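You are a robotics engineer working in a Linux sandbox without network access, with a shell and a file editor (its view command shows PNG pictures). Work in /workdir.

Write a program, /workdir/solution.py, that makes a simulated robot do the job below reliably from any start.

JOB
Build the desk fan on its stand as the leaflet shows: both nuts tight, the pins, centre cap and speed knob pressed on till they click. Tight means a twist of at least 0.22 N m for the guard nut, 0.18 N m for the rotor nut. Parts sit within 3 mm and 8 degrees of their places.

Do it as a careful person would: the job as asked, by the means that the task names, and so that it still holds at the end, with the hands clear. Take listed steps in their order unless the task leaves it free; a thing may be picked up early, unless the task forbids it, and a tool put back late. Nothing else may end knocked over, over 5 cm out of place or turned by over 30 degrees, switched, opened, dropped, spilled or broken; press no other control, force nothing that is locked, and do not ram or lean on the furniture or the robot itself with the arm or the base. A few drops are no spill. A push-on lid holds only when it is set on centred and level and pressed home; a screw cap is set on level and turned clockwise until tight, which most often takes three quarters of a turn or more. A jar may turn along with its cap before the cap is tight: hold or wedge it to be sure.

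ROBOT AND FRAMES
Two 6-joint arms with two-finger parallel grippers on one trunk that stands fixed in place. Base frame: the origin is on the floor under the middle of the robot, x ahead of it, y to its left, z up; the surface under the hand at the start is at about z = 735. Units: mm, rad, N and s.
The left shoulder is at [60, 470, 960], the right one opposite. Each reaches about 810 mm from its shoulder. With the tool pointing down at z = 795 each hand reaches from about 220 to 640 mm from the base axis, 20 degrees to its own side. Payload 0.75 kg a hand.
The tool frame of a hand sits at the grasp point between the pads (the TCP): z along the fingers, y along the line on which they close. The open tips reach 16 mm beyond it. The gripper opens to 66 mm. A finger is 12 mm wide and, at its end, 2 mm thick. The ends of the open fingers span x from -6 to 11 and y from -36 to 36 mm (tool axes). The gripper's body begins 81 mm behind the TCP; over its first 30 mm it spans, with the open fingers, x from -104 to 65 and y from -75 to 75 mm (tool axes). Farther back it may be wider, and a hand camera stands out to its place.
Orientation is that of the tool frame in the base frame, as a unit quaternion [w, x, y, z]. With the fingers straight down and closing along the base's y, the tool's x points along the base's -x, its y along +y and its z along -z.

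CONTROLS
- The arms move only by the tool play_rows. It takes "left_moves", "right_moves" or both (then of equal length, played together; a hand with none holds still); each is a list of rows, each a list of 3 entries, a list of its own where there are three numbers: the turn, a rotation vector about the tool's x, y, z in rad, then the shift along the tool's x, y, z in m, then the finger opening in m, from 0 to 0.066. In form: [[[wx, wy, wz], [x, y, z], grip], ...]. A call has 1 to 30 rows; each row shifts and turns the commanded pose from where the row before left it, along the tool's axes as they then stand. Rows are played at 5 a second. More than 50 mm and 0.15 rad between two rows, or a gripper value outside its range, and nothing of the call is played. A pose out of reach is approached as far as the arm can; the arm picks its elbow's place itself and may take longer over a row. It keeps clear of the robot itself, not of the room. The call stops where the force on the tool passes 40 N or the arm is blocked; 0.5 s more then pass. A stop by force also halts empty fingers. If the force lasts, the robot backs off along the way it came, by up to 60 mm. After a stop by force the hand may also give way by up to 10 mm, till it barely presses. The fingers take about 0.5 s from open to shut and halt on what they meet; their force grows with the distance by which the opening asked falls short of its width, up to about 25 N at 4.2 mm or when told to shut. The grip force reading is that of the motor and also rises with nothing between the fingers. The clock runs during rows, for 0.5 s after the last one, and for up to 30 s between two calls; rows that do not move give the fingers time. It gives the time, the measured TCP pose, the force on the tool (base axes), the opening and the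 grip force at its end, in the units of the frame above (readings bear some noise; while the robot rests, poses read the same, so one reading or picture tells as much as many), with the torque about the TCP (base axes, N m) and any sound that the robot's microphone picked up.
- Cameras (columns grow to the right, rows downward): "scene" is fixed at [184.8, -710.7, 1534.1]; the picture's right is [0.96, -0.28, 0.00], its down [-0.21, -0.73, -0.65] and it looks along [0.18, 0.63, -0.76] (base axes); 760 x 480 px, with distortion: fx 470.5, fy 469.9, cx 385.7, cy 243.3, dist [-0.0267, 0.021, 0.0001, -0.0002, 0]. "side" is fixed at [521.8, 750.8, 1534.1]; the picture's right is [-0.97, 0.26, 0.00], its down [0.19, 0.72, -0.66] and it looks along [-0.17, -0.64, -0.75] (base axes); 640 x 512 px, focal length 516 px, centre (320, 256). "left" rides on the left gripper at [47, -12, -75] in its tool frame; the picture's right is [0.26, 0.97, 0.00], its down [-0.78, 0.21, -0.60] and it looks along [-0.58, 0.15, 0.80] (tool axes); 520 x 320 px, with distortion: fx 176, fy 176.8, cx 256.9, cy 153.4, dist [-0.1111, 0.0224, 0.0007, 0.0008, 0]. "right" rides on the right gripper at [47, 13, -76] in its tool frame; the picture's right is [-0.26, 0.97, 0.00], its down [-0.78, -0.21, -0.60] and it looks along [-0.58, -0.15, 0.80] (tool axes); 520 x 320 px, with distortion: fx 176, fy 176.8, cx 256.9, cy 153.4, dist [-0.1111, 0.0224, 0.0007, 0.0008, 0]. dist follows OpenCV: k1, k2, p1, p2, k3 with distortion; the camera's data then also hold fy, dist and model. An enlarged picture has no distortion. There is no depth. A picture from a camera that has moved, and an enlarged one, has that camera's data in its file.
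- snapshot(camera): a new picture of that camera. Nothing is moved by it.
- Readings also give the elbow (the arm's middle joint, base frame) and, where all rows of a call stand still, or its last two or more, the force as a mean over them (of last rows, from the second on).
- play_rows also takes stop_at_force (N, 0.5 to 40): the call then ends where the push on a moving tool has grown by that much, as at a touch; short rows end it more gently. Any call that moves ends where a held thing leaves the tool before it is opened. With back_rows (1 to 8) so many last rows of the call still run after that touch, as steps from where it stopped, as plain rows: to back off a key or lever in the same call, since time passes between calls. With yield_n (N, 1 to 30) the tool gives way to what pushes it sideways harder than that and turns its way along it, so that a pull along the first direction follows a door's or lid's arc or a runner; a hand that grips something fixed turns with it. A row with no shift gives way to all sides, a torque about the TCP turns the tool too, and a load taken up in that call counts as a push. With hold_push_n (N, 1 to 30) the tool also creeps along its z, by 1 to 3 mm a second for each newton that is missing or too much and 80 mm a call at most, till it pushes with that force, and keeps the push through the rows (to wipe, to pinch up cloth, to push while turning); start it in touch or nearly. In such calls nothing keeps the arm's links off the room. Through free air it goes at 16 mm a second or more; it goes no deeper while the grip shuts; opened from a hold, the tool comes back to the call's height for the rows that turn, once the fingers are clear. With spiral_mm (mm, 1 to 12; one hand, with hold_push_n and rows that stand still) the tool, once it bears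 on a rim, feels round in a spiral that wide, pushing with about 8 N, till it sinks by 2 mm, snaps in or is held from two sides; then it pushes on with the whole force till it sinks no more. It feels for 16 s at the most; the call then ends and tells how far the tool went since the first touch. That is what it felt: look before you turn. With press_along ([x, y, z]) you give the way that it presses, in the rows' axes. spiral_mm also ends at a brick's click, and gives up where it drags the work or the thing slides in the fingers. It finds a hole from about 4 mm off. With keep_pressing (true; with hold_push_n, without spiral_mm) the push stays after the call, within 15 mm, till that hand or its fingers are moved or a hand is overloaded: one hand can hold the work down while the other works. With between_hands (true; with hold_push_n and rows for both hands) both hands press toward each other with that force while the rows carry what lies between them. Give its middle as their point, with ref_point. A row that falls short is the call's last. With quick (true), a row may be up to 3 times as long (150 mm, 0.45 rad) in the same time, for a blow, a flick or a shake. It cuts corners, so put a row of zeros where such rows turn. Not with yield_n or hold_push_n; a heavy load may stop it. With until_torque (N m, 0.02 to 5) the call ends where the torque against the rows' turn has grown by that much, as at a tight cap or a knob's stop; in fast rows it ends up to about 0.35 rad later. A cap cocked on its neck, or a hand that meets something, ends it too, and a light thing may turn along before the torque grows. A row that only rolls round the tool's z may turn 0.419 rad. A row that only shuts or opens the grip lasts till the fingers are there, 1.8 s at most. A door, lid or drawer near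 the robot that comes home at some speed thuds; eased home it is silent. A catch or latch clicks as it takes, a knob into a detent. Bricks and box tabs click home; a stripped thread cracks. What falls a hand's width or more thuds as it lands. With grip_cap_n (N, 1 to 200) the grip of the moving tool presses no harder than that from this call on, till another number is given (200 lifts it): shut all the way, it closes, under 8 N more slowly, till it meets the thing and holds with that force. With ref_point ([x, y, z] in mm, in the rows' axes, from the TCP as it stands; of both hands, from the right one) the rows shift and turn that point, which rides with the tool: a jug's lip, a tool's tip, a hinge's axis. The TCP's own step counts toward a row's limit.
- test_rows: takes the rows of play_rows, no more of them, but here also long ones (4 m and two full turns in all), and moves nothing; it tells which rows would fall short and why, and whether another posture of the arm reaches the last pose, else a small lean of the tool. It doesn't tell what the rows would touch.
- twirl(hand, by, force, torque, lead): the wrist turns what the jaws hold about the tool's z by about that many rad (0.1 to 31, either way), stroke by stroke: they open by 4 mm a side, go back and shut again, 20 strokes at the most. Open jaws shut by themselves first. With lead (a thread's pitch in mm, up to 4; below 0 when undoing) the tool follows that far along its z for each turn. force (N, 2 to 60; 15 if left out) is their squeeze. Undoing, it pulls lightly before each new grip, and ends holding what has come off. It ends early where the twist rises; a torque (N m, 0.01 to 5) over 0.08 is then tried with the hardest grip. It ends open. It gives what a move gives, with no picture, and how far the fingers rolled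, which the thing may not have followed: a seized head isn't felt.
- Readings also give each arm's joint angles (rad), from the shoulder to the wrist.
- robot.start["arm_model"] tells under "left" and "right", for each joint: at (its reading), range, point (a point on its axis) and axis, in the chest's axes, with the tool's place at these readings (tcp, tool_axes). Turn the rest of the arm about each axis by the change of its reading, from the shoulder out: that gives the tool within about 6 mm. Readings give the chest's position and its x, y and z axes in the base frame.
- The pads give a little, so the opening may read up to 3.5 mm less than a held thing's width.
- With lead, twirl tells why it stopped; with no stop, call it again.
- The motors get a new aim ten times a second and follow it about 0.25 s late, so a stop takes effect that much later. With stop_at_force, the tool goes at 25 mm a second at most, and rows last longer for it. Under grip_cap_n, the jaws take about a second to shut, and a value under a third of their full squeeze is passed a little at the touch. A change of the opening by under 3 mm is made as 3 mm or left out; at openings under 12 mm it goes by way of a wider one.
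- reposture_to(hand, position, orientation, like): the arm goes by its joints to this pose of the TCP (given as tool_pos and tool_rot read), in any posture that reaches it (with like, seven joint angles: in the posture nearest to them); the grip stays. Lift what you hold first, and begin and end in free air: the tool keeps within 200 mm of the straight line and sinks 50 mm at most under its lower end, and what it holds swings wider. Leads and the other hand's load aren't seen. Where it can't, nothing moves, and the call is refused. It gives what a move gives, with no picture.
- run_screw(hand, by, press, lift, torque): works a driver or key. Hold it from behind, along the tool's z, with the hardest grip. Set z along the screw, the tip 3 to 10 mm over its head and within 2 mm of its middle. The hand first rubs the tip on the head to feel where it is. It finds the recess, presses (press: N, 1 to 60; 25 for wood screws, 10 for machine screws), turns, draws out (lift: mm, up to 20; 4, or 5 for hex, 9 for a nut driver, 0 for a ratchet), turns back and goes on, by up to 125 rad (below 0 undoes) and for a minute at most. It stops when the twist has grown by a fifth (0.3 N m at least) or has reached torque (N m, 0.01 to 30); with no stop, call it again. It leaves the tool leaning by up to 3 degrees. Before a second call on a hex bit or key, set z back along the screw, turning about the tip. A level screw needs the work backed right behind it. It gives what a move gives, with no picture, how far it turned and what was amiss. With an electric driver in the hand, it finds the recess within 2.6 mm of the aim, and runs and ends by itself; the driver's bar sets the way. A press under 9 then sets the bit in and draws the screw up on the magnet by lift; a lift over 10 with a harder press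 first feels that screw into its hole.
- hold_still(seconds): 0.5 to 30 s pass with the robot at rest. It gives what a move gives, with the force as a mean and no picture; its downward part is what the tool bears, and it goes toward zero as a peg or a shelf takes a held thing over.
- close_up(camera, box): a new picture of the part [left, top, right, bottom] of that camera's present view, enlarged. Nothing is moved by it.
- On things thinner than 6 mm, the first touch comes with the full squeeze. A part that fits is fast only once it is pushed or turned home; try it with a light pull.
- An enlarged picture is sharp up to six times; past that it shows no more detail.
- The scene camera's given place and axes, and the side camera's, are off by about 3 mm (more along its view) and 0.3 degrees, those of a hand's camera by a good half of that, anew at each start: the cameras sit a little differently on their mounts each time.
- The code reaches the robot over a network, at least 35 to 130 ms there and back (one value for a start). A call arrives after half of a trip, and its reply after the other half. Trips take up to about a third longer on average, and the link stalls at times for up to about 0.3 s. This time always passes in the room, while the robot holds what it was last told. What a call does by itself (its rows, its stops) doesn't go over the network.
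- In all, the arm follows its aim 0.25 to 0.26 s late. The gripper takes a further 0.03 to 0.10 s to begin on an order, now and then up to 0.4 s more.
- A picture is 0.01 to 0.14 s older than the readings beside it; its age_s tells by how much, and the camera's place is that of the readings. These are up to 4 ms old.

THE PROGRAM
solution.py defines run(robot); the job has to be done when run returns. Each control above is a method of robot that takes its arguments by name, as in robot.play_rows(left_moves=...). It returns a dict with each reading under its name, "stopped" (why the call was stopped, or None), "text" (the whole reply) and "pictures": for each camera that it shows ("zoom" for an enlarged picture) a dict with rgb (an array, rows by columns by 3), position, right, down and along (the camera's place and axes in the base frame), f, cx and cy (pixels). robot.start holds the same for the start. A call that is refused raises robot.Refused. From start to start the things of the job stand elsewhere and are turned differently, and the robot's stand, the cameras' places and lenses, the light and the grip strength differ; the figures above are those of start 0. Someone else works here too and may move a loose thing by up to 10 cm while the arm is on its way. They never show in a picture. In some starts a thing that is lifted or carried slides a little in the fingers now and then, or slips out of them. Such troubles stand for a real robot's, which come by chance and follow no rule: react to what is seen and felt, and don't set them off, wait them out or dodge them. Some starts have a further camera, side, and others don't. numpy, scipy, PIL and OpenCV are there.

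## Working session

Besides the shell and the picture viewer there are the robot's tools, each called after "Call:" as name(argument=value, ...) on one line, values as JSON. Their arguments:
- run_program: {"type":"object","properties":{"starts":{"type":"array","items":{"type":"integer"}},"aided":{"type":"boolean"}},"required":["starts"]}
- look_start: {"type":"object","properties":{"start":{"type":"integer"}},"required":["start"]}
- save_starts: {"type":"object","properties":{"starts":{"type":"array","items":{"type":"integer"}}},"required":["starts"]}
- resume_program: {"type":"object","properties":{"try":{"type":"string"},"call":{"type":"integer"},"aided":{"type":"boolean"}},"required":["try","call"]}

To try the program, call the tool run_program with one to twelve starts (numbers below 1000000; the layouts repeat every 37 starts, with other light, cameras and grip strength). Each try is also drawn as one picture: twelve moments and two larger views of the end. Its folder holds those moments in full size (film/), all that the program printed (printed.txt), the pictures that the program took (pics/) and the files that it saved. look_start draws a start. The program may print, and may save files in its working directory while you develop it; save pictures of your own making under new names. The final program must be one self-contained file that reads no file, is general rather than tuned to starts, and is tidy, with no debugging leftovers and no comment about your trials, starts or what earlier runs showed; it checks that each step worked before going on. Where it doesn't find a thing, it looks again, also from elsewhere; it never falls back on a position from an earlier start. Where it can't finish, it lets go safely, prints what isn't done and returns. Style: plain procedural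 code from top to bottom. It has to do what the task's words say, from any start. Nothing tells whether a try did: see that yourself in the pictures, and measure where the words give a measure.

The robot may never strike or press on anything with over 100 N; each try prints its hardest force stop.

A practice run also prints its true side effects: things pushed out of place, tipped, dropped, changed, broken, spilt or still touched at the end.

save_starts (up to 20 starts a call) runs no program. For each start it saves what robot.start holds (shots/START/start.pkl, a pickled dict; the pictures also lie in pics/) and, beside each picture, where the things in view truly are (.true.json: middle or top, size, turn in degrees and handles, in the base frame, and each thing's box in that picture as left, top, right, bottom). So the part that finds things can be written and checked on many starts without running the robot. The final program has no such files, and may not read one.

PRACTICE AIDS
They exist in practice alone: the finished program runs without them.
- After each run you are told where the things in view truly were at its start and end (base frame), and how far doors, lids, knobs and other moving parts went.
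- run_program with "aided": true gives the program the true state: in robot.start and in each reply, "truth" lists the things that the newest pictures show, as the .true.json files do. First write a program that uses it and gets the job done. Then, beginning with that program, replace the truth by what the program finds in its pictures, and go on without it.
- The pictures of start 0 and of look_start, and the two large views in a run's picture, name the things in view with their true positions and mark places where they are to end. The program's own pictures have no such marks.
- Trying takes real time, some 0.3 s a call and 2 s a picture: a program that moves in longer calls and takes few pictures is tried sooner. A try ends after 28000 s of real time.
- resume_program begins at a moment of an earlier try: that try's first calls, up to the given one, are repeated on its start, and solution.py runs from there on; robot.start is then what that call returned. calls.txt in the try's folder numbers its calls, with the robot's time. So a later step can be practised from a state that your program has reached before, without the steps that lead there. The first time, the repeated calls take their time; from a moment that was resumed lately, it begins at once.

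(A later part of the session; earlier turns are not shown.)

View /workdir/view/a.png

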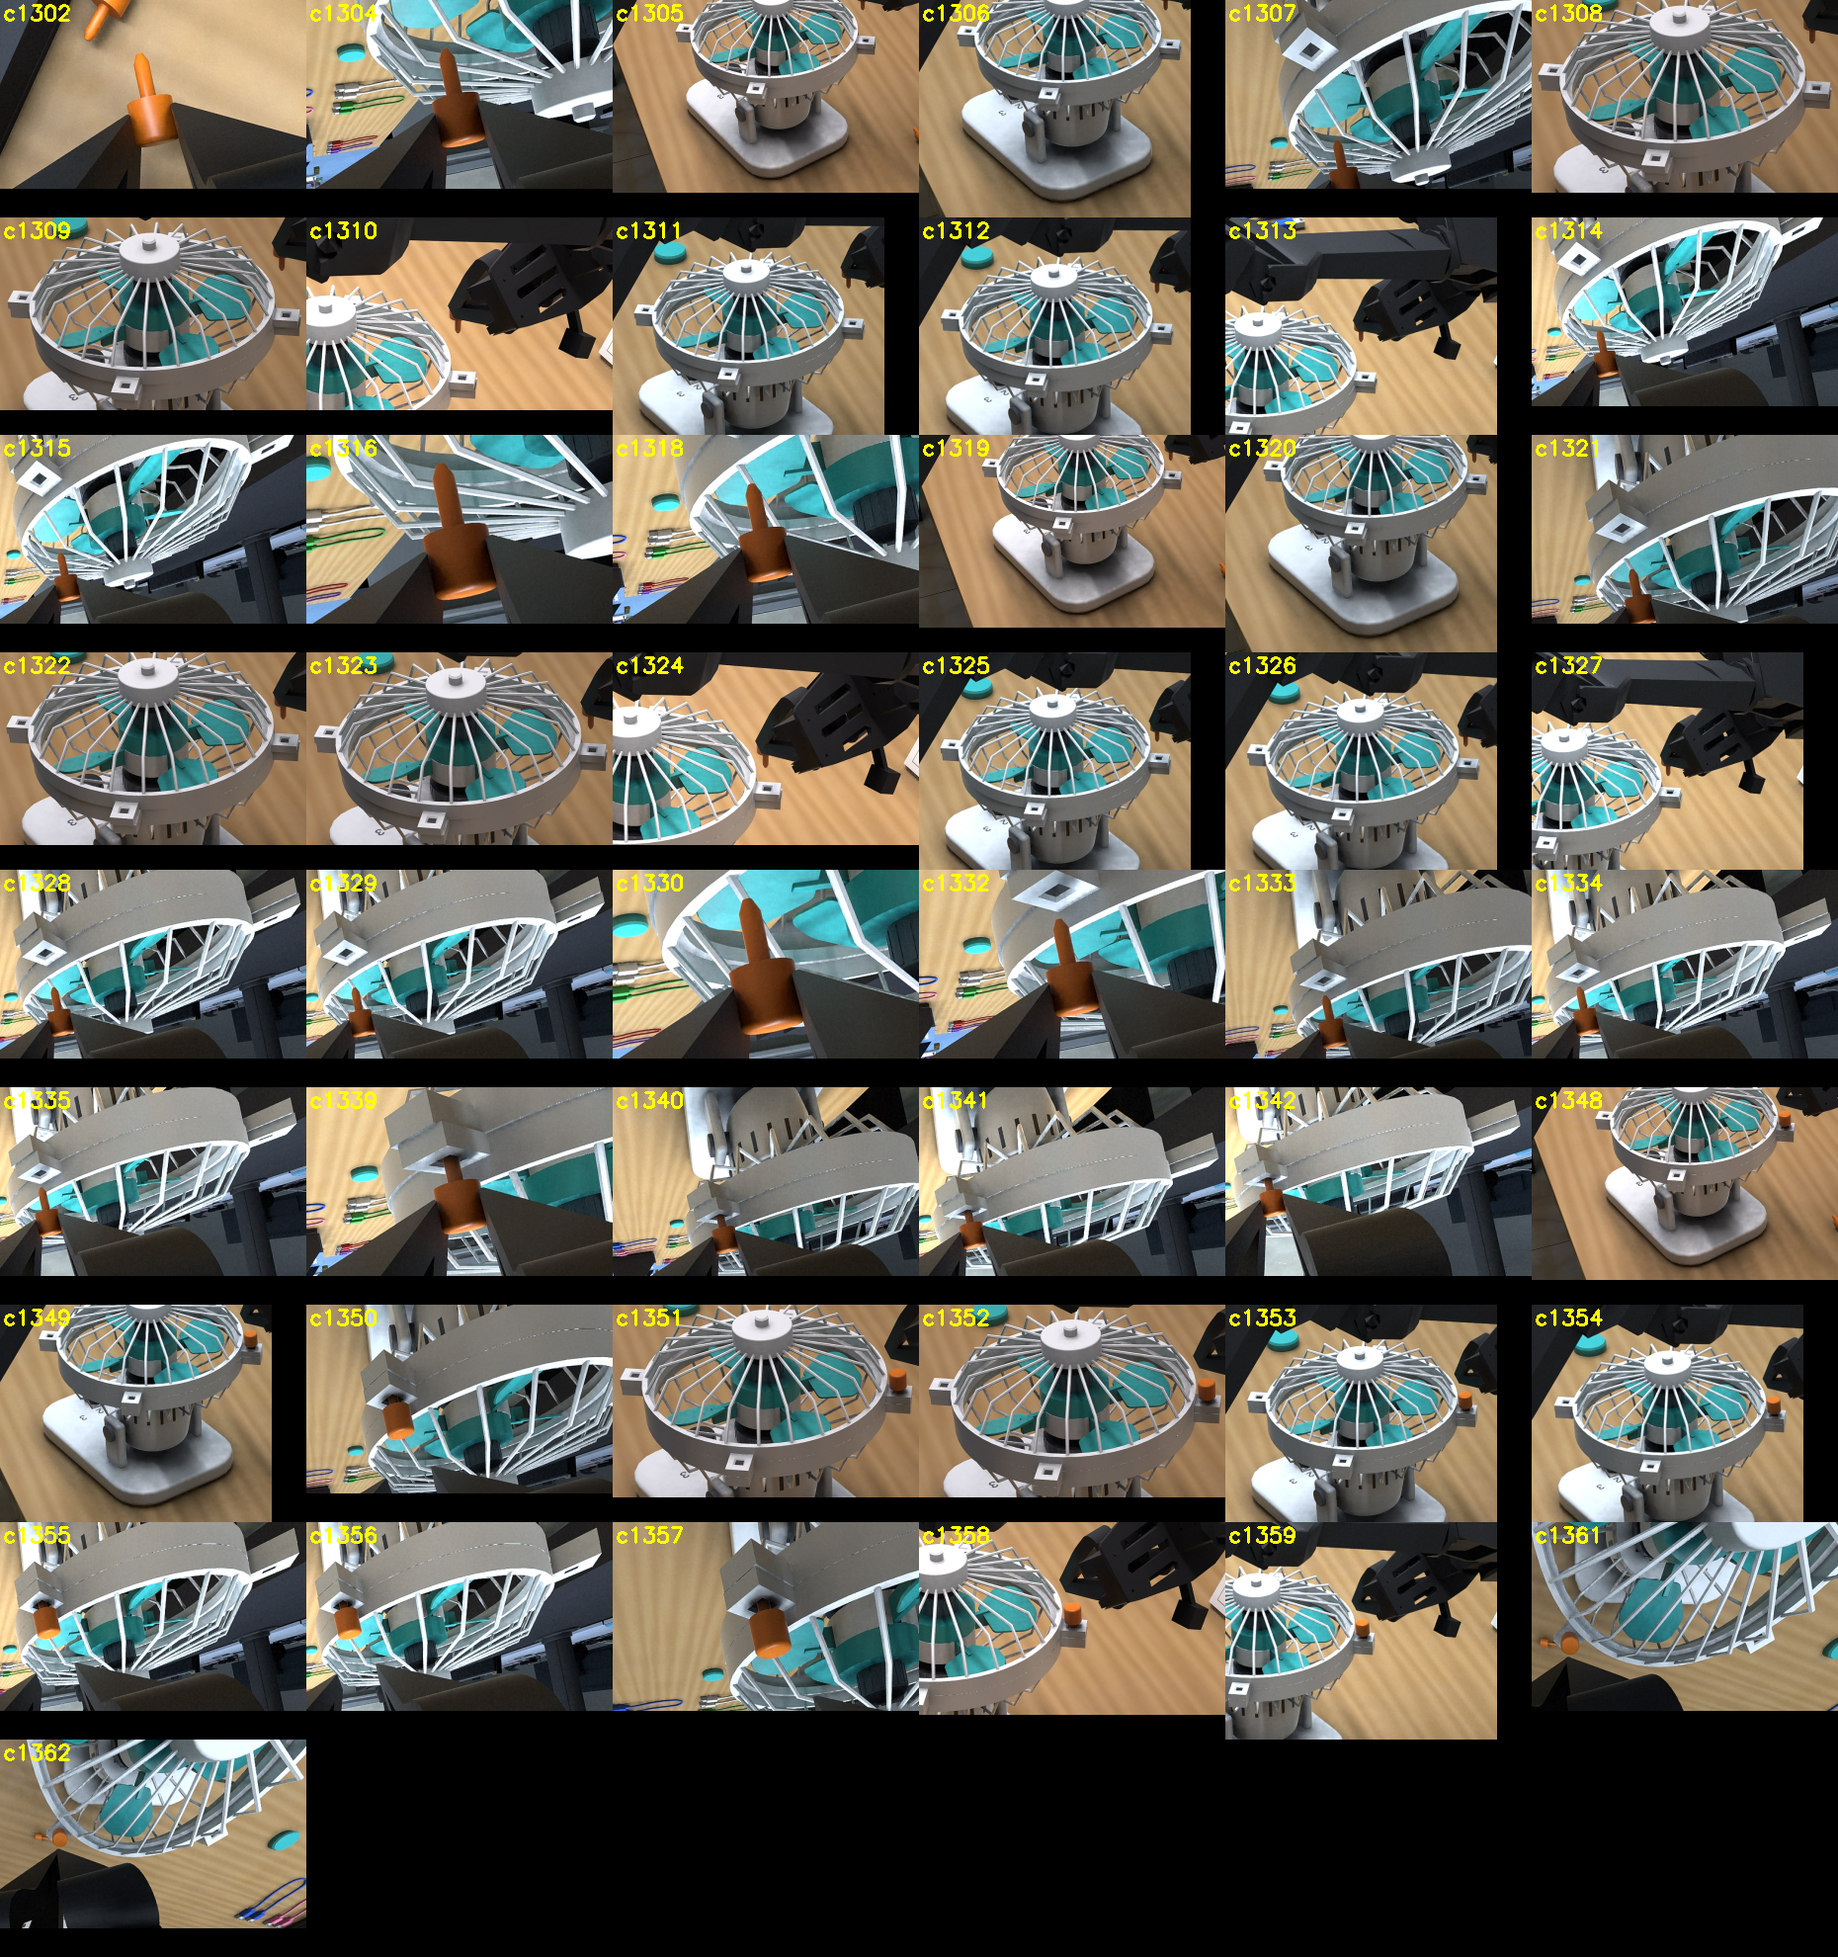

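```bash
cd /workdir && cat dev/src/55_looking.py; cat dev/src/60_planning.py
```

```text
# ---------------------------------------------------------------- looking

def shape_of(name):
    return SHAPES[NODES[name]["kind"]]


def parts():
    return [name for name, node in NODES.items() if "kind" in node]


def mounted():
    return [name for name in parts() if NODES[name]["parent"] not in (None, *HANDS)]


def corners_of(name):
    return apply(where(name), shape_of(name)["edges"][:, :3])


def whole_view(camera):
    return dict(CAMERAS[camera], pose=where(camera + " camera"))


def zoom(camera, points, margin=0.0):
    """An enlarged picture of the points and margin mm around them, or None if they are out of view."""
    view = whole_view(camera)
    depth = apply(inv(view["pose"]), points)[:, 2]
    uv = project(view, points)[depth > 20]
    if not in_view(view, uv).any():
        return None
    pad = view["f"] * margin / depth[depth > 20].min()
    low, high = np.clip(uv.min(0) - pad, 0, view["size"]), np.clip(uv.max(0) + pad, 0, view["size"])
    half = view["size"] * np.clip(((high - low) / view["size"]).max(), 1 / 6, 1) / 2
    middle = np.clip((low + high) / 2, half, view["size"] - half)
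    box = [int(round(v)) for v in (*(middle - half), *(middle + half))]
    picture = JOB.robot.close_up(camera=camera, box=box)["pictures"]["zoom"]
    return dict(view_of(picture, view["pose"]), camera=camera)


def arm_shape(hand, q):
    """The arm's links and the gripper's body, as far as they hide things from another camera."""
    shape, body = new_shape(), new_shape()
    T, points, _ = linkage(hand, q)
    for a, b, r in ((points[0] - (0, 0, 150), points[0], 70), (points[0], points[2], 55), (points[2], points[3], 40),
                    (apply(T, (0, 0, -235)), apply(T, (0, 0, -110)), 42)):
        add_tube(shape, a, b, r)
    for x0, x1, y in ((-30, 30, 76), (-106, 65, 25)):
        add_block(body, rectangle(x0, x1, -y, y, -81), (0, 0, -60))
    return joined((shape, np.eye(4)), (body, T))


def robot_parts(camera):
    """The pairs of shape and pose with which the robot may hide things from the camera."""
    return ([(finger_shape(ARMS[hand]["width"]), where(hand)) for hand in HANDS]
            + [(arm_shape(hand, ARMS[hand]["q"] + NODES[hand + " arm"]["pose"]), np.eye(4))
               for hand in HANDS if hand != camera])


def screen_for(name, view):
    """All else that may hide the part in this view."""
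    eye, target = view["pose"][:3, 3], where(name)[:3, 3]
    placed = robot_parts(view["camera"])
    for other in parts():
        X = where(other)
        share = np.clip((X[:3, 3] - target) @ (eye - target) / norm(eye - target) ** 2, 0, 1)
        sizes = sum(norm(shape_of(n)["edges"][:, :3], axis=1).max() for n in (name, other))
        if other != name and norm(target + share * (eye - target) - X[:3, 3]) < sizes:
            placed.append((shape_of(other), X))
    return joined(*placed)


def measure(name, view, drifts=(), least=0.62, shape=None):
    """Fits the part in the view and, if it is clearly there, takes that in. Where it fits badly, the part may
    have moved by one of the drifts. Gives the fit, or None."""
    if view is None:
        return None
    view["pose"] = where(view["camera"] + " camera")
    X, A = relative(name, view["camera"] + " camera")
    distance = norm(X[:3, 3] - view["pose"][:3, 3])
    sight = unit(X[:3, 3] - view["pose"][:3, 3])
    size = np.ptp((shape or shape_of(name))["edges"][:, :3], axis=0).max()
    noise = spread(0.12, max(0.15, 20 / size))
    noise[:3, :3] += np.outer(sight, sight) * (max(0.003, 0.25 / size) * distance) ** 2
    if NODES[name].get("kind") in ROUND:
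        noise[3:, 3:] += np.outer(X[:3, 2], X[:3, 2]) * 0.1 ** 2
    screen, best = None if shape else screen_for(name, view), {"match": -1}
    for drift in (np.zeros((6, 6)), *drifts):
        cov = A @ JOB.cov @ A.T + turned(drift, where(NODES[name]["parent"])[:3, :3])
        found = fit(shape or shape_of(name), X, 1.5 * cov + noise, [view], screen)
        if best["match"] < 0 or found["match"] > best["match"] + 0.05 or best["surprise"] > 30:
            best = dict(found, drift=drift)
        if best["count"] <= 25 or best["match"] > 0.8 and best["surprise"] < 30:
            break
    NODES[name]["hidden"] = best["count"] <= 25
    good = best["match"] > least and best["count"] > 25 and best["surprise"] < 40
    seen(name, view, shape or shape_of(name), best, screen, good, X)  # dev
    if good:
        loosen(name, best["drift"])
        damp = np.linalg.inv(np.eye(6) + best["info"] @ noise)
        learn(relative(name, view["camera"] + " camera")[1], damp @ best["info"], damp @ best["pull"])
    return best if good else None


def look(camera, name, *drifts, least=0.62):
    A = relative(name, camera + " camera")[1]
    doubt = np.sqrt(np.trace((A @ JOB.cov @ A.T + sum(drifts[:1]))[:3, :3]))
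    return measure(name, zoom(camera, corners_of(name), 3 + 2 * doubt), drifts, least)


def on_top(mm, deg):
    """How a thing may drift that stays on what it rests on."""
    return spread((mm, mm, 0), (0, 0, deg))


def fixed_cameras():
    return sorted(set(CAMERAS) - set(HANDS))


def find_own_fingers(hand):
    """Where the hand's camera sits, from the outline of the open fingers."""
    shape = dict(finger_shape(ARMS[hand]["width"]), blocks=[])
    return measure(hand, zoom(hand, apply(where(hand), shape["edges"][:, :3]), 3), (), 0.6, shape)


# ---------------------------------------------------------------- planning grips and ways

# kind: the width between the fingers, the height of the fingertips on the part, and the gap at each open finger
GRIPS = {"stand": (32, 101, 8), "knob": (26, 6, 7), "rear guard": (4, 34, 8), "guard nut": (50, 7.5, 7),
         "spacer": (20, 4, 7), "hub": (52, 8, 7), "blade": (11, 18, 6), "cover": (52, 7, 7),
         "rotor nut": (28, 7.5, 7), "front guard": (44, 50.5, 8), "pin": (13, 4.2, 6), "cap": (38, 3.5, 7)}
TILTS = (0, 15, 28, 38, 47)
# on a lying pin: the fingers' turn from square across it, their roll about it, their place along it, and the width
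LYING_GRIPS = ((0, 0, 7, 13), (0, -11, 7, 13), (0, 11, 7, 13), (90, 0, -1, 25), (-22, 0, 6, 16), (22, 0, 6, 16),
               (-70, 0, -1, 25), (70, 0, -1, 25))
LYING_TILTS = (-36, -28, -18, -9, 0, 9, 18, 28, 36, 45)
RELAY = 1.5  # what it costs to put a part down on its way and take it anew


def tips_at(p, yaw, tilt):
    """The tool's pose with the lower corner of its fingertips at the height of p."""
    return pointing(np.add(p, (0, 0, 4 * abs(np.sin(tilt)))), yaw, tilt) @ frame(-TIP)


def platform():
    shape = new_shape()
    add_block(shape, rectangle(-100, 182, -600, 600, SHOULDER["left"][2] - 228), (0, 0, 100))
    return shape


def robot_body(hand):
    """The robot's platform, the arm's own foot, and the place where the other arm is parked."""
    shape, (x, y, z) = platform(), SHOULDER[hand]
    add_disc(shape, z - 128, z - 50, 110, x=x, y=y)
    add_disc(shape, z - 50, z + 50, 62, x=x, y=y)
    add_block(shape, rectangle(-50, 150, -y * 0.25, -y, JOB.table + 240), (0, 0, 330))
    return shape


def hand_balls(opening):
    """Balls (place and radius) that fill the hand, and points along the edges of the fingers' backs."""
    balls = [(x, side * (opening / 2 + y), z, r) for side in (-1, 1)
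             for z, x0, x1, y, r in ((15, 0, 7.5, 1, 1), (9, -1.5, 8, 2.3, 2), (1, -3, 8.5, 4.3, 3),
                                     (-9, -5, 9, 6.8, 4.7), (-22, -7, 10, 10, 7), (-42, -17, 16, 14, 10),
                                     (-65, -17, 16, 14, 10))
             for x in (x0, (x0 + x1) / 2, x1)]
    for corners in (finger_corners(opening, side) for side in (-1, 1)):
        balls += [(*point, 0) for k in (1, 3) for point in np.linspace(corners[k], corners[k + 4], 10)[2:]]
    balls += [(x, y, -97, 17) for x in (-16, 16) for y in (-60, -30, 0, 30, 60)]
    balls += [(50, y, -84, 16) for y in (-12, 12)] + [(x, y, -103, 22) for x in (-84, -50) for y in (-8, 8)]
    balls += [(-88, 0, -135, 28), (-45, 0, -135, 28), (0, 0, -135, 42), (0, 0, -185, 38)]
    return np.array(balls, float)


def distances(shape, points):
    """How far each point lies from the shape's solids."""
    t, out = shape["tubes"], np.full(len(points), 1e3)
    if len(t):
        axis, length = unit(t[:, 3:6] - t[:, :3]), norm(t[:, 3:6] - t[:, :3], axis=1)
        along = points @ axis.T - (t[:, :3] * axis).sum(1)
        square = (points ** 2).sum(1)[:, None] - 2 * points @ t[:, :3].T + (t[:, :3] ** 2).sum(1) - along ** 2
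        radius = np.sqrt(np.maximum(square, 0))
        across = np.maximum(radius - t[:, 6:8].max(1), np.where(t[:, 8] > 0, t[:, 8] - radius, -1e3))
        beyond = np.maximum(-along, along - length)
        outside = np.hypot(np.maximum(across, 0), np.maximum(beyond, 0))
        out = (outside + np.minimum(np.maximum(across, beyond), 0)).min(1)
    for planes in shape["blocks"]:
        out = np.minimum(out, (points @ planes[:, :3].T - planes[:, 3]).max(1))
    return out


def standing(*left_out):
    """The pairs of shape and pose of all things in the room."""
    return [(shape_of(name), where(name)) for name in parts() if name not in left_out] + JOB.walls


def when_pressing(things):
    """The aim of a hand that presses lies well below the hand, and it too has to keep clear of the platform."""
    return things + [(platform(), upright(z=30))]


def obstacles(hand, things):
    """What the hand must keep clear of: each thing's shape, the inverse of its pose, and its size."""
    return [(shape, inv(X), norm(shape["edges"][:, :3], axis=1).max())
            for shape, X in things + [(robot_body(hand), np.eye(4))]]


def room_around(balls, things, enough=30.0):
    """Each ball's distance to the nearest thing, as far as it is less than enough."""
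    room = np.full(len(balls), enough)
    for shape, back, size in things:
        points = apply(back, balls[:, :3])
        near = norm(points, axis=1) < size + balls[:, 3] + enough
        if near.any():
            room[near] = np.minimum(room[near], distances(shape, points[near]) - balls[near, 3])
    return room


def forearm_balls(hand, q):
    _, points, _ = linkage(hand, q)
    return np.c_[np.linspace(points[3], points[2], 6), np.full(6, 40.0)]


def arm_cost(hand, T, rise):
    """How awkward it is for the arm to come down by rise mm to each tool pose; infinite where it cannot."""
    low, high = joints_to(hand, T), joints_to(hand, raised(T, rise))
    elbow = np.minimum(low[..., 2], high[..., 2])
    roll = np.maximum(abs(low), abs(high))[..., [3, 5]].max(-1)
    cost = (12 * np.maximum(0.95 - elbow, 0) ** 2 + 4 * np.maximum(0.6 - low[..., 4], 0)
            + 20 * np.maximum(low[..., 1] - 1.1, 0) + 8 * np.maximum(roll - 2.5, 0)
            + 0.1 * abs(low[..., 5]) + 2 * np.arccos(np.clip(-T[..., 2, 2], -1, 1)) ** 2)
    return np.where(np.isnan(cost), np.inf, cost)


def crowding(hand, T, opening, things, rise):
    """How tight it is for the hand to come down by rise mm to T with its fingers so far open."""
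    balls = hand_balls(opening)
    wanted = np.clip(2 + 0.12 * (15 - balls[:, 2]), 2, 14)
    balls[:, :3] = apply(T, balls[:, :3])
    swept = [balls + (0, 0, z, 0) for z in np.linspace(0, rise, 4)]
    room = room_around(np.concatenate(swept + [forearm_balls(hand, joints_to(hand, T))]), things)
    beside = room[:4 * len(balls)].reshape(4, -1).min(0)
    beside = np.minimum(beside, balls[:, 2] - balls[:, 3] - JOB.table + 2 * (balls[:, 3] < 2.5))
    share = np.r_[beside / wanted, room[4 * len(balls):] / 15]
    least = np.r_[np.where(wanted < 7, 0.2, 0.5), np.full(6, 0.5)]
    return np.inf if (share < least).any() else 3 * max(1.6 - share.min(), 0) ** 2


def grips_on(kind, X):
    """The tool poses, in the part's frame, that hold it as it stands or lies at X, and the widths that they meet."""
    width, height, _ = GRIPS[kind]
    tilts, turns = np.array(TILTS) * DEG, np.arange(24) * PI / 12
    if has_fallen(kind, X):  # square across it
        x, y, z = apply(X, (0, 0, height))
        grips = [inv(X) @ tips_at((x, y, max(z - 4, JOB.table + 3)), turn, tilt) for turn in turns for tilt in tilts]
        grips = [(G, width) for G in grips if abs(G[2, 1]) < 0.3 and (kind in ROUND or abs(G[0, 1]) > 0.85)]
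    elif lean_of(X) > 45 * DEG:
        heading, grips = np.arctan2(-X[1, 2], -X[0, 2]), []
        for (turn, roll, along, width), flip, tilt in itertools.product(LYING_GRIPS, (0, PI), LYING_TILTS):
            T = tips_at((*apply(X, (0, 0, along))[:2], JOB.table + 3), heading + turn * DEG + flip, tilt * DEG)
            grips.append((upright(yaw=roll * DEG) @ inv(X) @ T, width))
    elif kind == "blade":
        grips = [(tips_at((0, 0, height), k * PI / 2, tilt), (width, 6.4)[k % 2]) for k in range(4) for tilt in tilts]
    elif kind == "rear guard":
        grips = [(upright(yaw=turn) @ tips_at((89, 0, height), side * PI / 2, tilt), width)
                 for turn in turns[np.isin(np.arange(24) % 6, (0, 1, 5))] for side in (-1, 1) for tilt in tilts]
    else:
        centred = frame((2.5 * (kind in TIGHT), 0, 0))  # a nut's axis has to be that of the wrist
        grips = [(tips_at((0, 0, height), turn, tilt) @ centred, width) for turn in turns for tilt in tilts]
    return np.array([T for T, _ in grips]), np.array([w for _, w in grips], float)


def is_leaning(grips):
    """Whether the hand leans from the part's axis by more than a few degrees."""
    return grips[..., 2, 2] > -np.cos(5 * DEG)


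def holding_costs(poses, grips, openings, things, rise, head_start=0.0, span=np.inf):
    """The cost of each hand, pose of the part and grip. Only those are worked out that, with their head start,
    come within span of the best; the others count as infinite."""
    tools, known, things = poses[:, None] @ grips, {}, [obstacles(hand, things) for hand in HANDS]
    cost = np.array([arm_cost(hand, tools, rise) for hand in HANDS])
    for hand, T in JOB.tried:
        cost[HANDS.index(hand)] += 1.5 * (norm((tools - T)[..., :3, :] * [300, 300, 300, 1], axis=(-2, -1)) < 90)
    total, best, out = cost + head_start, np.inf, np.full(cost.shape, np.inf)
    for h, p, g in zip(*np.unravel_index(np.argsort(total, None), total.shape)):
        if total[h, p, g] >= best + span:
            break
        key = (h, openings[g], *np.round(tools[p, g, :3].ravel(), 1))
        if key not in known:
            known[key] = crowding(HANDS[h], tools[p, g], openings[g], things[h], rise)
        out[h, p, g] = cost[h, p, g] + known[key]
        best = min(best, total[h, p, g] + known[key])
    return out


def taking_costs(name, things):
    """The grips on the part, their widths, the openings for them, and the cost of each hand and grip."""
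    kind, X = NODES[name]["kind"], where(name)
    grips, widths = grips_on(kind, X)
    openings = np.minimum(widths + 2 * GRIPS[kind][2], 66)
    return grips, widths, openings, holding_costs(X[None], grips, openings, things + [(shape_of(name), X)], 35)


def easiest_grip(name, onward):
    """The best way to take the part; onward gives what else each hand and grip will cost."""
    grips, widths, openings, taking = taking_costs(name, standing(name))
    cost = taking + onward(grips)
    if cost.min() == np.inf:
        raise Trouble(f"no way to take hold of the {name}")
    h, _, g = np.unravel_index(cost.argmin(), cost.shape)
    return {"hand": HANDS[h], "grip": grips[g], "width": widths[g], "opening": openings[g]}


def easiest_approach(name, X, point, opening):
    """The hand, and its pose in the frame X on the part, with which this point of the tool is best brought there."""
    poses = np.array([pointing((0, 0, 0), turn * PI / 12, tilt * DEG) @ frame(np.negative(point))
                      for turn in range(24) for tilt in TILTS])
    cost = holding_costs(X[None], poses, np.full(len(poses), opening), when_pressing(standing(name)), 20)
    cost += np.array([[[0.7 * is_parked(hand)]] for hand in HANDS])
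    if cost.min() == np.inf:
        raise Trouble(f"no way to get at the {name}")
    h, _, g = np.unravel_index(cost.argmin(), cost.shape)
    say("PLAN approach", HANDS[h], "cost %.2f" % cost.min(), np.arccos(-poses[g][2, 2]) / DEG)  # dev
    return HANDS[h], poses[g]


def footprint(shape, X):
    """The outline of a thing on the table's map."""
    return cv2.convexHull(np.int32(apply(X, shape["edges"][:, :3])[:, 1::-1] - CORNER[::-1]))


def free_spots(name, X):
    """Poses in which the part could rest on the table the way it does at X, and what each adds to the cost."""
    free = JOB.ground.copy()
    for shape, Y in standing(name) + JOB.planned:
        cv2.fillConvexPoly(free, footprint(shape, Y), 0)
    (v, u), radius = cv2.minEnclosingCircle(footprint(shape_of(name), X))
    middle = np.r_[CORNER + (u, v), 0]
    room = cv2.distanceTransform(free, cv2.DIST_L2, 3)[::25, ::25] - radius
    places, room = np.c_[GRID[::25, ::25][room > 14], np.zeros((room > 14).sum())], room[room > 14]
    turns = np.array([upright(yaw=k * PI / 6) @ moved(X, -middle) for k in range(12)])
    detour = 0.001 * norm((places - where(name)[:3, 3])[:, :2], axis=1) + 0.02 * np.maximum(40 - room, 0)
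    return (frame(places)[:, None] @ turns).reshape(-1, 4, 4), np.repeat(detour, len(turns))


def plan(name, goals, rise, straight=False, aside=False, relay=RELAY):
    """The easiest way to take the part to one of the goals, or to a spot on the table if it is easier to go on
    from there (with aside, in any case). With straight, a grip along its axis is wanted at the goal."""
    others = standing(name)
    grips, widths, openings, taking = taking_costs(name, others)
    askew = np.arcsin(np.minimum(abs(grips[:, 2, 1]), 1))
    taking += askew + 5 * np.sin(2 * askew)
    unfit = np.where(askew > 0.1, np.inf, 2 * RELAY * (straight & is_leaning(grips)))
    putting = holding_costs(goals, grips, widths + 8, [] if aside else when_pressing(others), rise, unfit, 6) + unfit

    def best_of(total, poses, final):
        h, p, g = np.unravel_index(total.argmin(), total.shape)
        return {"cost": total.min(), "hand": HANDS[h], "grip": grips[g], "width": widths[g], "opening": openings[g],
                "goal": poses[p], "index": p, "final": final}

    best, onward = best_of(taking + putting + (np.inf if aside else 0), goals, True), putting.min(1, keepdims=True)
    if best["cost"] <= taking.min() + onward.min() + relay:
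        return best
    spots, detour = free_spots(name, NODES[name]["rest"])
    reach = np.hstack([[arm_cost(hand, some[:, None] @ grips, 35) for hand in HANDS]
                       for some in np.array_split(spots, 50)])
    for onward in (onward, onward.min(2, keepdims=True), onward.min(0, keepdims=True)):  # or any grip, or either hand
        least = (taking + reach).min((0, 2)) + (reach + onward).min((0, 2)) + detour + relay
        for k in np.argsort(least)[:400]:
            if least[k] + 0.3 >= best["cost"]:
                break
            spot = spots[k:k + 1]
            second = (holding_costs(spot, grips, openings, others + JOB.planned, 35, onward, 0) + onward).min()
            first = holding_costs(spot, grips, openings, others, 35, taking + second, 0) + taking
            best = min(best, best_of(first + second + detour[k] + relay, spot, False), key=lambda way: way["cost"])
        if best["cost"] < np.inf:
            break
    return best


def held_by(hand):
    return next((name for name in parts() if NODES[name]["parent"] == hand), None)


def body_has_room(hand, T):
    balls = hand_balls(ARMS[hand]["width"])
    body = np.c_[apply(T, balls[:, :3]), balls[:, 3]][balls[:, 2] < -60]
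    return room_around(body, obstacles(hand, standing(held_by(hand)))).min() > 3


def way_is_clear(hand, path, opening, things, margin):
    """Whether the hand and its load keep so far from everything, with nothing passing between the fingers."""
    balls, load = np.r_[hand_balls(opening), hand_balls(0)], held_by(hand)
    if load:
        points = apply(NODES[load]["pose"], skin_of(shape_of(load)))
        balls = np.r_[balls, np.c_[points, np.zeros(len(points))]]
    for a, b in zip(path, path[1:]):
        swept = []
        for q in np.linspace(a, b, 2 + int(norm(b - a) / 0.04)):
            swept += [np.c_[apply(true_tool(hand, q), balls[:, :3]), balls[:, 3]], forearm_balls(hand, q)]
        swept = np.concatenate(swept)
        if min(room_around(swept, things).min(), (swept[:, 2] - swept[:, 3]).min() - JOB.table) < margin:
            return False
    return True


def skin_of(shape):
    """Some points spread over the shape."""
    edges = shape["edges"]
    total = np.cumsum(norm(edges[:, :3] - edges[:, 3:6], axis=1) + 1e-6)
    marks = np.linspace(0, total[-1], 120, endpoint=False)
    index = np.searchsorted(total, marks)
    share = ((total[index] - marks) / np.diff(total, prepend=0)[index])[:, None]
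    return edges[index, :3] * share + edges[index, 3:6] * (1 - share)


def column(hand, T, rise):
    """Joint readings from T up by rise. Where the arm gets too short, the tool leans toward it or the column ends."""
    path, toward = [], unit(np.cross((0, 0, 1), SHOULDER[hand] - T[:3, 3]))
    for z in np.linspace(0, rise, 1 + int(np.ceil(rise / 25))):
        leaning = [nudged(T, np.r_[0, 0, z, lean * DEG * toward]) for lean in range(1 + int(z / 4))]
        q = joints_to(hand, np.array(leaning), 0.06 * (z < 30))
        if not np.isnan(q).all():
            path.append(q[np.nanargmax(np.minimum(q[:, 2], 0.65))])
        elif path:
            break
    return path


def travel(hand, T, opening=None):
    """Goes up, across and down to T, as low as is clear."""
    start, things = where(hand), obstacles(hand, standing(held_by(hand)))
    widest = max(ARMS[hand]["opening"], opening or 0)
    path_through(hand, [T])
    if norm(gap(start, T) * [1, 1, 0, 60, 60, 60]) < 14:
        return slide_to(hand, T, 12, opening, rest=1)
    home = joints_to(hand, pointing((350, 290 * SIDE[hand], JOB.table + 330), -0.55 * SIDE[hand], 20 * DEG))
    roomy = [(38, []), (25, [])] if held_by(hand) in GUARDS else []  # a guard may droop in the fingers
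    for margin, via in roomy + list(itertools.product((14, 5), ([], [home]))):
        for level in np.arange(min(start[2, 3], T[2, 3]), JOB.table + 380, 20):
            rising = [ARMS[hand]["q"]] + column(hand, start, max(level - start[2, 3], 0))[1:]
            sinking = column(hand, T, max(level - T[2, 3], 0))[::-1]
            if way_is_clear(hand, rising[-1:] + via + sinking[:1], widest, things, margin):
                return follow(hand, rising[1:] + via + sinking, opening, rest=1)
    raise Trouble(f"no clear way for the {hand} arm")


def swung(hand, radius, heading):
    """A tool pose high over the table, so far from the shoulder and turned so far outward."""
    shoulder = upright(*SHOULDER[hand][:2], JOB.table, heading * SIDE[hand])
    return shoulder @ pointing((radius, 0, 260))


def parking(hand):
    """The arm is folded over the robot's own stand, or turned outward if it hides less of the table from there."""
    poses, eye = [swung(hand, 230, heading) for heading in (-PI / 2, PI / 4)], CAMERAS["scene"]["pose"][:3, 3]
    table = np.mgrid[230:620:30, -450:451:30, JOB.table:JOB.table + 1].reshape(3, -1).T
    inward, outward = (hidden(arm_shape(hand, joints_for(hand, T)), table, eye).mean() for T in poses)
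    return poses[int(inward > outward + 0.1)]


def is_parked(hand):
    return norm(gap(where(hand), parking(hand))[:3]) < 40


def park(hand):
    if not is_parked(hand):
        travel(hand, parking(hand))


def other_hand(hand):
    return HANDS[1 - HANDS.index(hand)]
```

```bash
cd /workdir && cat dev/src/00_head.py; cat dev/x.sh; cat dev/build.py; ls dev/exp; cat dev/ed.py; grep -n "SEATS =" -A4 dev/src/*.py; grep -n "def front_guard" -A22 dev/src/25_parts.py; grep -n "def seats_for" -A16 dev/src/*.py; ls runs/054_start*/ck_front* 2>/dev/null; ls runs/05[57]_start*/ck_front* 2>/dev/null
```

```text
"""Builds the desk fan as its leaflet shows."""
import itertools
from types import SimpleNamespace

import cv2
import numpy as np
from numpy.linalg import norm
from scipy.linalg import block_diag
from scipy.spatial import ConvexHull
from scipy.spatial.transform import Rotation

PI, DEG = np.pi, np.pi / 180
EDGE_NOISE = 1.0  # px
JOB = SimpleNamespace(robot=None, cov=np.zeros((0, 0)), table=735.0, edge=150.0, ground=None, walls=[], planned=[],
                      clicks=0, tried=[], mirages=[], brought=None)
ARMS = {}  # each hand's readings and what it was last told
CAMERAS = {}  # each camera's whole view
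NODES = {}  # all that has a pose: the hands, the cameras and the parts


class Trouble(Exception):
    """A step did not go as planned."""


cd /workdir/dev; cat exp/base.py "$@" > exp/cur.py; python build.py exp/cur.py
import sys,glob
parts=sorted(glob.glob('/workdir/dev/src/*.py'))
upto=sys.argv[2] if len(sys.argv)>2 else '99'
txt=''.join(open(f).read() for f in parts if f.split('/')[-1][:2]<=upto)
if len(sys.argv)>1 and sys.argv[1]!='-': txt+='\n'+open(sys.argv[1]).read()
open('/workdir/solution.py','w').write(txt.rstrip()+'\n')
compile(txt,'s','exec');print(len(txt.splitlines()),'lines')
base.py
cur.py
e1.py
e10.py
e11.py
e12.py
e13.py
e14.py
e15.py
e2.py
e20.py
e21.py
e22.py
e23.py
e3.py
e30.py
e31.py
e32.py
e4.py
e5.py
e6.py
e7.py
e8.py
e9.py
lib1.py
none.py
noside.py
r1.py
r2.py
r3.py
sv.py
def sub(f,a,b,n=1):
    import glob
    p,=glob.glob('/workdir/dev/src/'+f+'*.py');t=open(p).read();assert t.count(a)==n,(f,t.count(a),a);open(p,'w').write(t.replace(a,b))
def fun(f,name,new):
    import glob,re
    p,=glob.glob('/workdir/dev/src/'+f+'*.py');t=open(p).read()
    m=re.search(r'^def '+name+r'\(.*?(?=^\S|\Z)',t[t.index('def '+name+'('):][1:].join(['d','']),re.S|re.M)
    i=t.index('\ndef '+name+'(')+1;m=re.search(r'\n\n\n|\n*\Z',t[i:]);j=i+m.start()
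    open(p,'w').write(t[:i]+new.strip('\n')+t[j:] if new.strip() else t[:i]+t[j+3:])
dev/src/75_site.py:6:SEATS = {"knob": 19.7, "rear guard": 94.6, "guard nut": 98.3, "spacer": 110.8, "hub": 120.9, "blade": 125,
dev/src/75_site.py-7-         "cover": 139.2, "rotor nut": 153.8, "front guard": 134.3, "pin": 145.3, "cap": 195.3}
dev/src/75_site.py-8-
dev/src/75_site.py-9-
dev/src/75_site.py-10-def seats_for(kind):
46:def front_guard_shape():
47-    shape = new_shape()
48-    add_disc(shape, 5, 17, 91.05, 86.9)
49-    add_disc(shape, 0.2, 5, 86, 83.4, rims=(0.5, 0), weight=0.5)
50-    add_loop(shape, circle(83.4, 5, 96), 0.5)
51-    add_disc(shape, 44.7, 60.5, 21.9, rims=(0.5, 1), weight=2)
52-    add_disc(shape, 60.5, 66.7, 4.85, weight=2)
53-    return guard_shape(shape, ((21.9, 47.9), (75.6, 38.2), (88.4, 17)), 5, 11)
54-
55-
56-def round_shape(r, height, bore=0.0, shoulder=1.0):
57-    shape = new_shape()
58-    add_disc(shape, 0, height, r, bore, rims=(1, shoulder))
59-    return shape
60-
61-
62-def turned_shape(hole, *profile):
63-    """A convex body of revolution with a hole in its foot, from rings (radius, height, weight). A ring of weight 0
64-    shows only in the outline."""
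65-    shape = new_shape()
66-    add_loop(shape, circle(hole, 0, 24), 3)
67-    shape["body"] = np.concatenate([circle(r, z) for r, z, _ in profile])
68-    for r, z, weight in profile:
dev/src/75_site.py:10:def seats_for(kind):
dev/src/75_site.py-11-    """Every pose, in the stand's frame, that a part of this kind may have on the fan."""
dev/src/75_site.py-12-    quarters = np.array([upright(yaw=k * PI / 2) for k in range(4)])
dev/src/75_site.py-13-    spins = np.array([upright(z=SEATS[kind], yaw=k * PI / 12) for k in range(24)])
dev/src/75_site.py-14-    if kind == "pin":
dev/src/75_site.py-15-        return (quarters[:, None] @ upright(yaw=PI / 4) @ upright(LUG) @ spins).reshape(-1, 4, 4)
dev/src/75_site.py-16-    if kind in ROUND:
dev/src/75_site.py-17-        return upright(*POST) @ spins if kind == "knob" else spins
dev/src/75_site.py-18-    return quarters @ upright(17 * (kind == "blade"), 0, SEATS[kind])
dev/src/75_site.py-19-
dev/src/75_site.py-20-
dev/src/75_site.py-21-def reach_costs(points, tilts=TILTS, rise=35):
dev/src/75_site.py-22-    """For each hand, how awkward it is to bring the fingertips to the points."""
dev/src/75_site.py-23-    costs = []
dev/src/75_site.py-24-    for hand in HANDS:
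dev/src/75_site.py-25-        heading = np.arctan2(*(points - SHOULDER[hand]).T[1::-1])
dev/src/75_site.py-26-        costs.append([arm_cost(hand, pointing(points + (0, 0, 15), heading, tilt * DEG), rise) for tilt in tilts])
runs/054_start103/ck_front_guard.pkl.gz
runs/054_start234/ck_front_guard.pkl.gz
runs/054_start235/ck_front_guard.pkl.gz
runs/054_start236/ck_front_guard.pkl.gz
runs/054_start239/ck_front_guard.pkl.gz
runs/054_start35/ck_front_guard.pkl.gz
runs/054_start66/ck_front_guard.pkl.gz
runs/054_start69/ck_front_guard.pkl.gz
runs/054_start70/ck_front_guard.pkl.gz
runs/054_start71/ck_front_guard.pkl.gz
runs/054_start72/ck_front_guard.pkl.gz
runs/055_start109/ck_front_guard.pkl.gz
runs/057_start44/ck_front_guard.pkl.gz
runs/057_start45/ck_front_guard.pkl.gz
runs/057_start46/ck_front_guard.pkl.gz
runs/057_start49/ck_front_guard.pkl.gz
```

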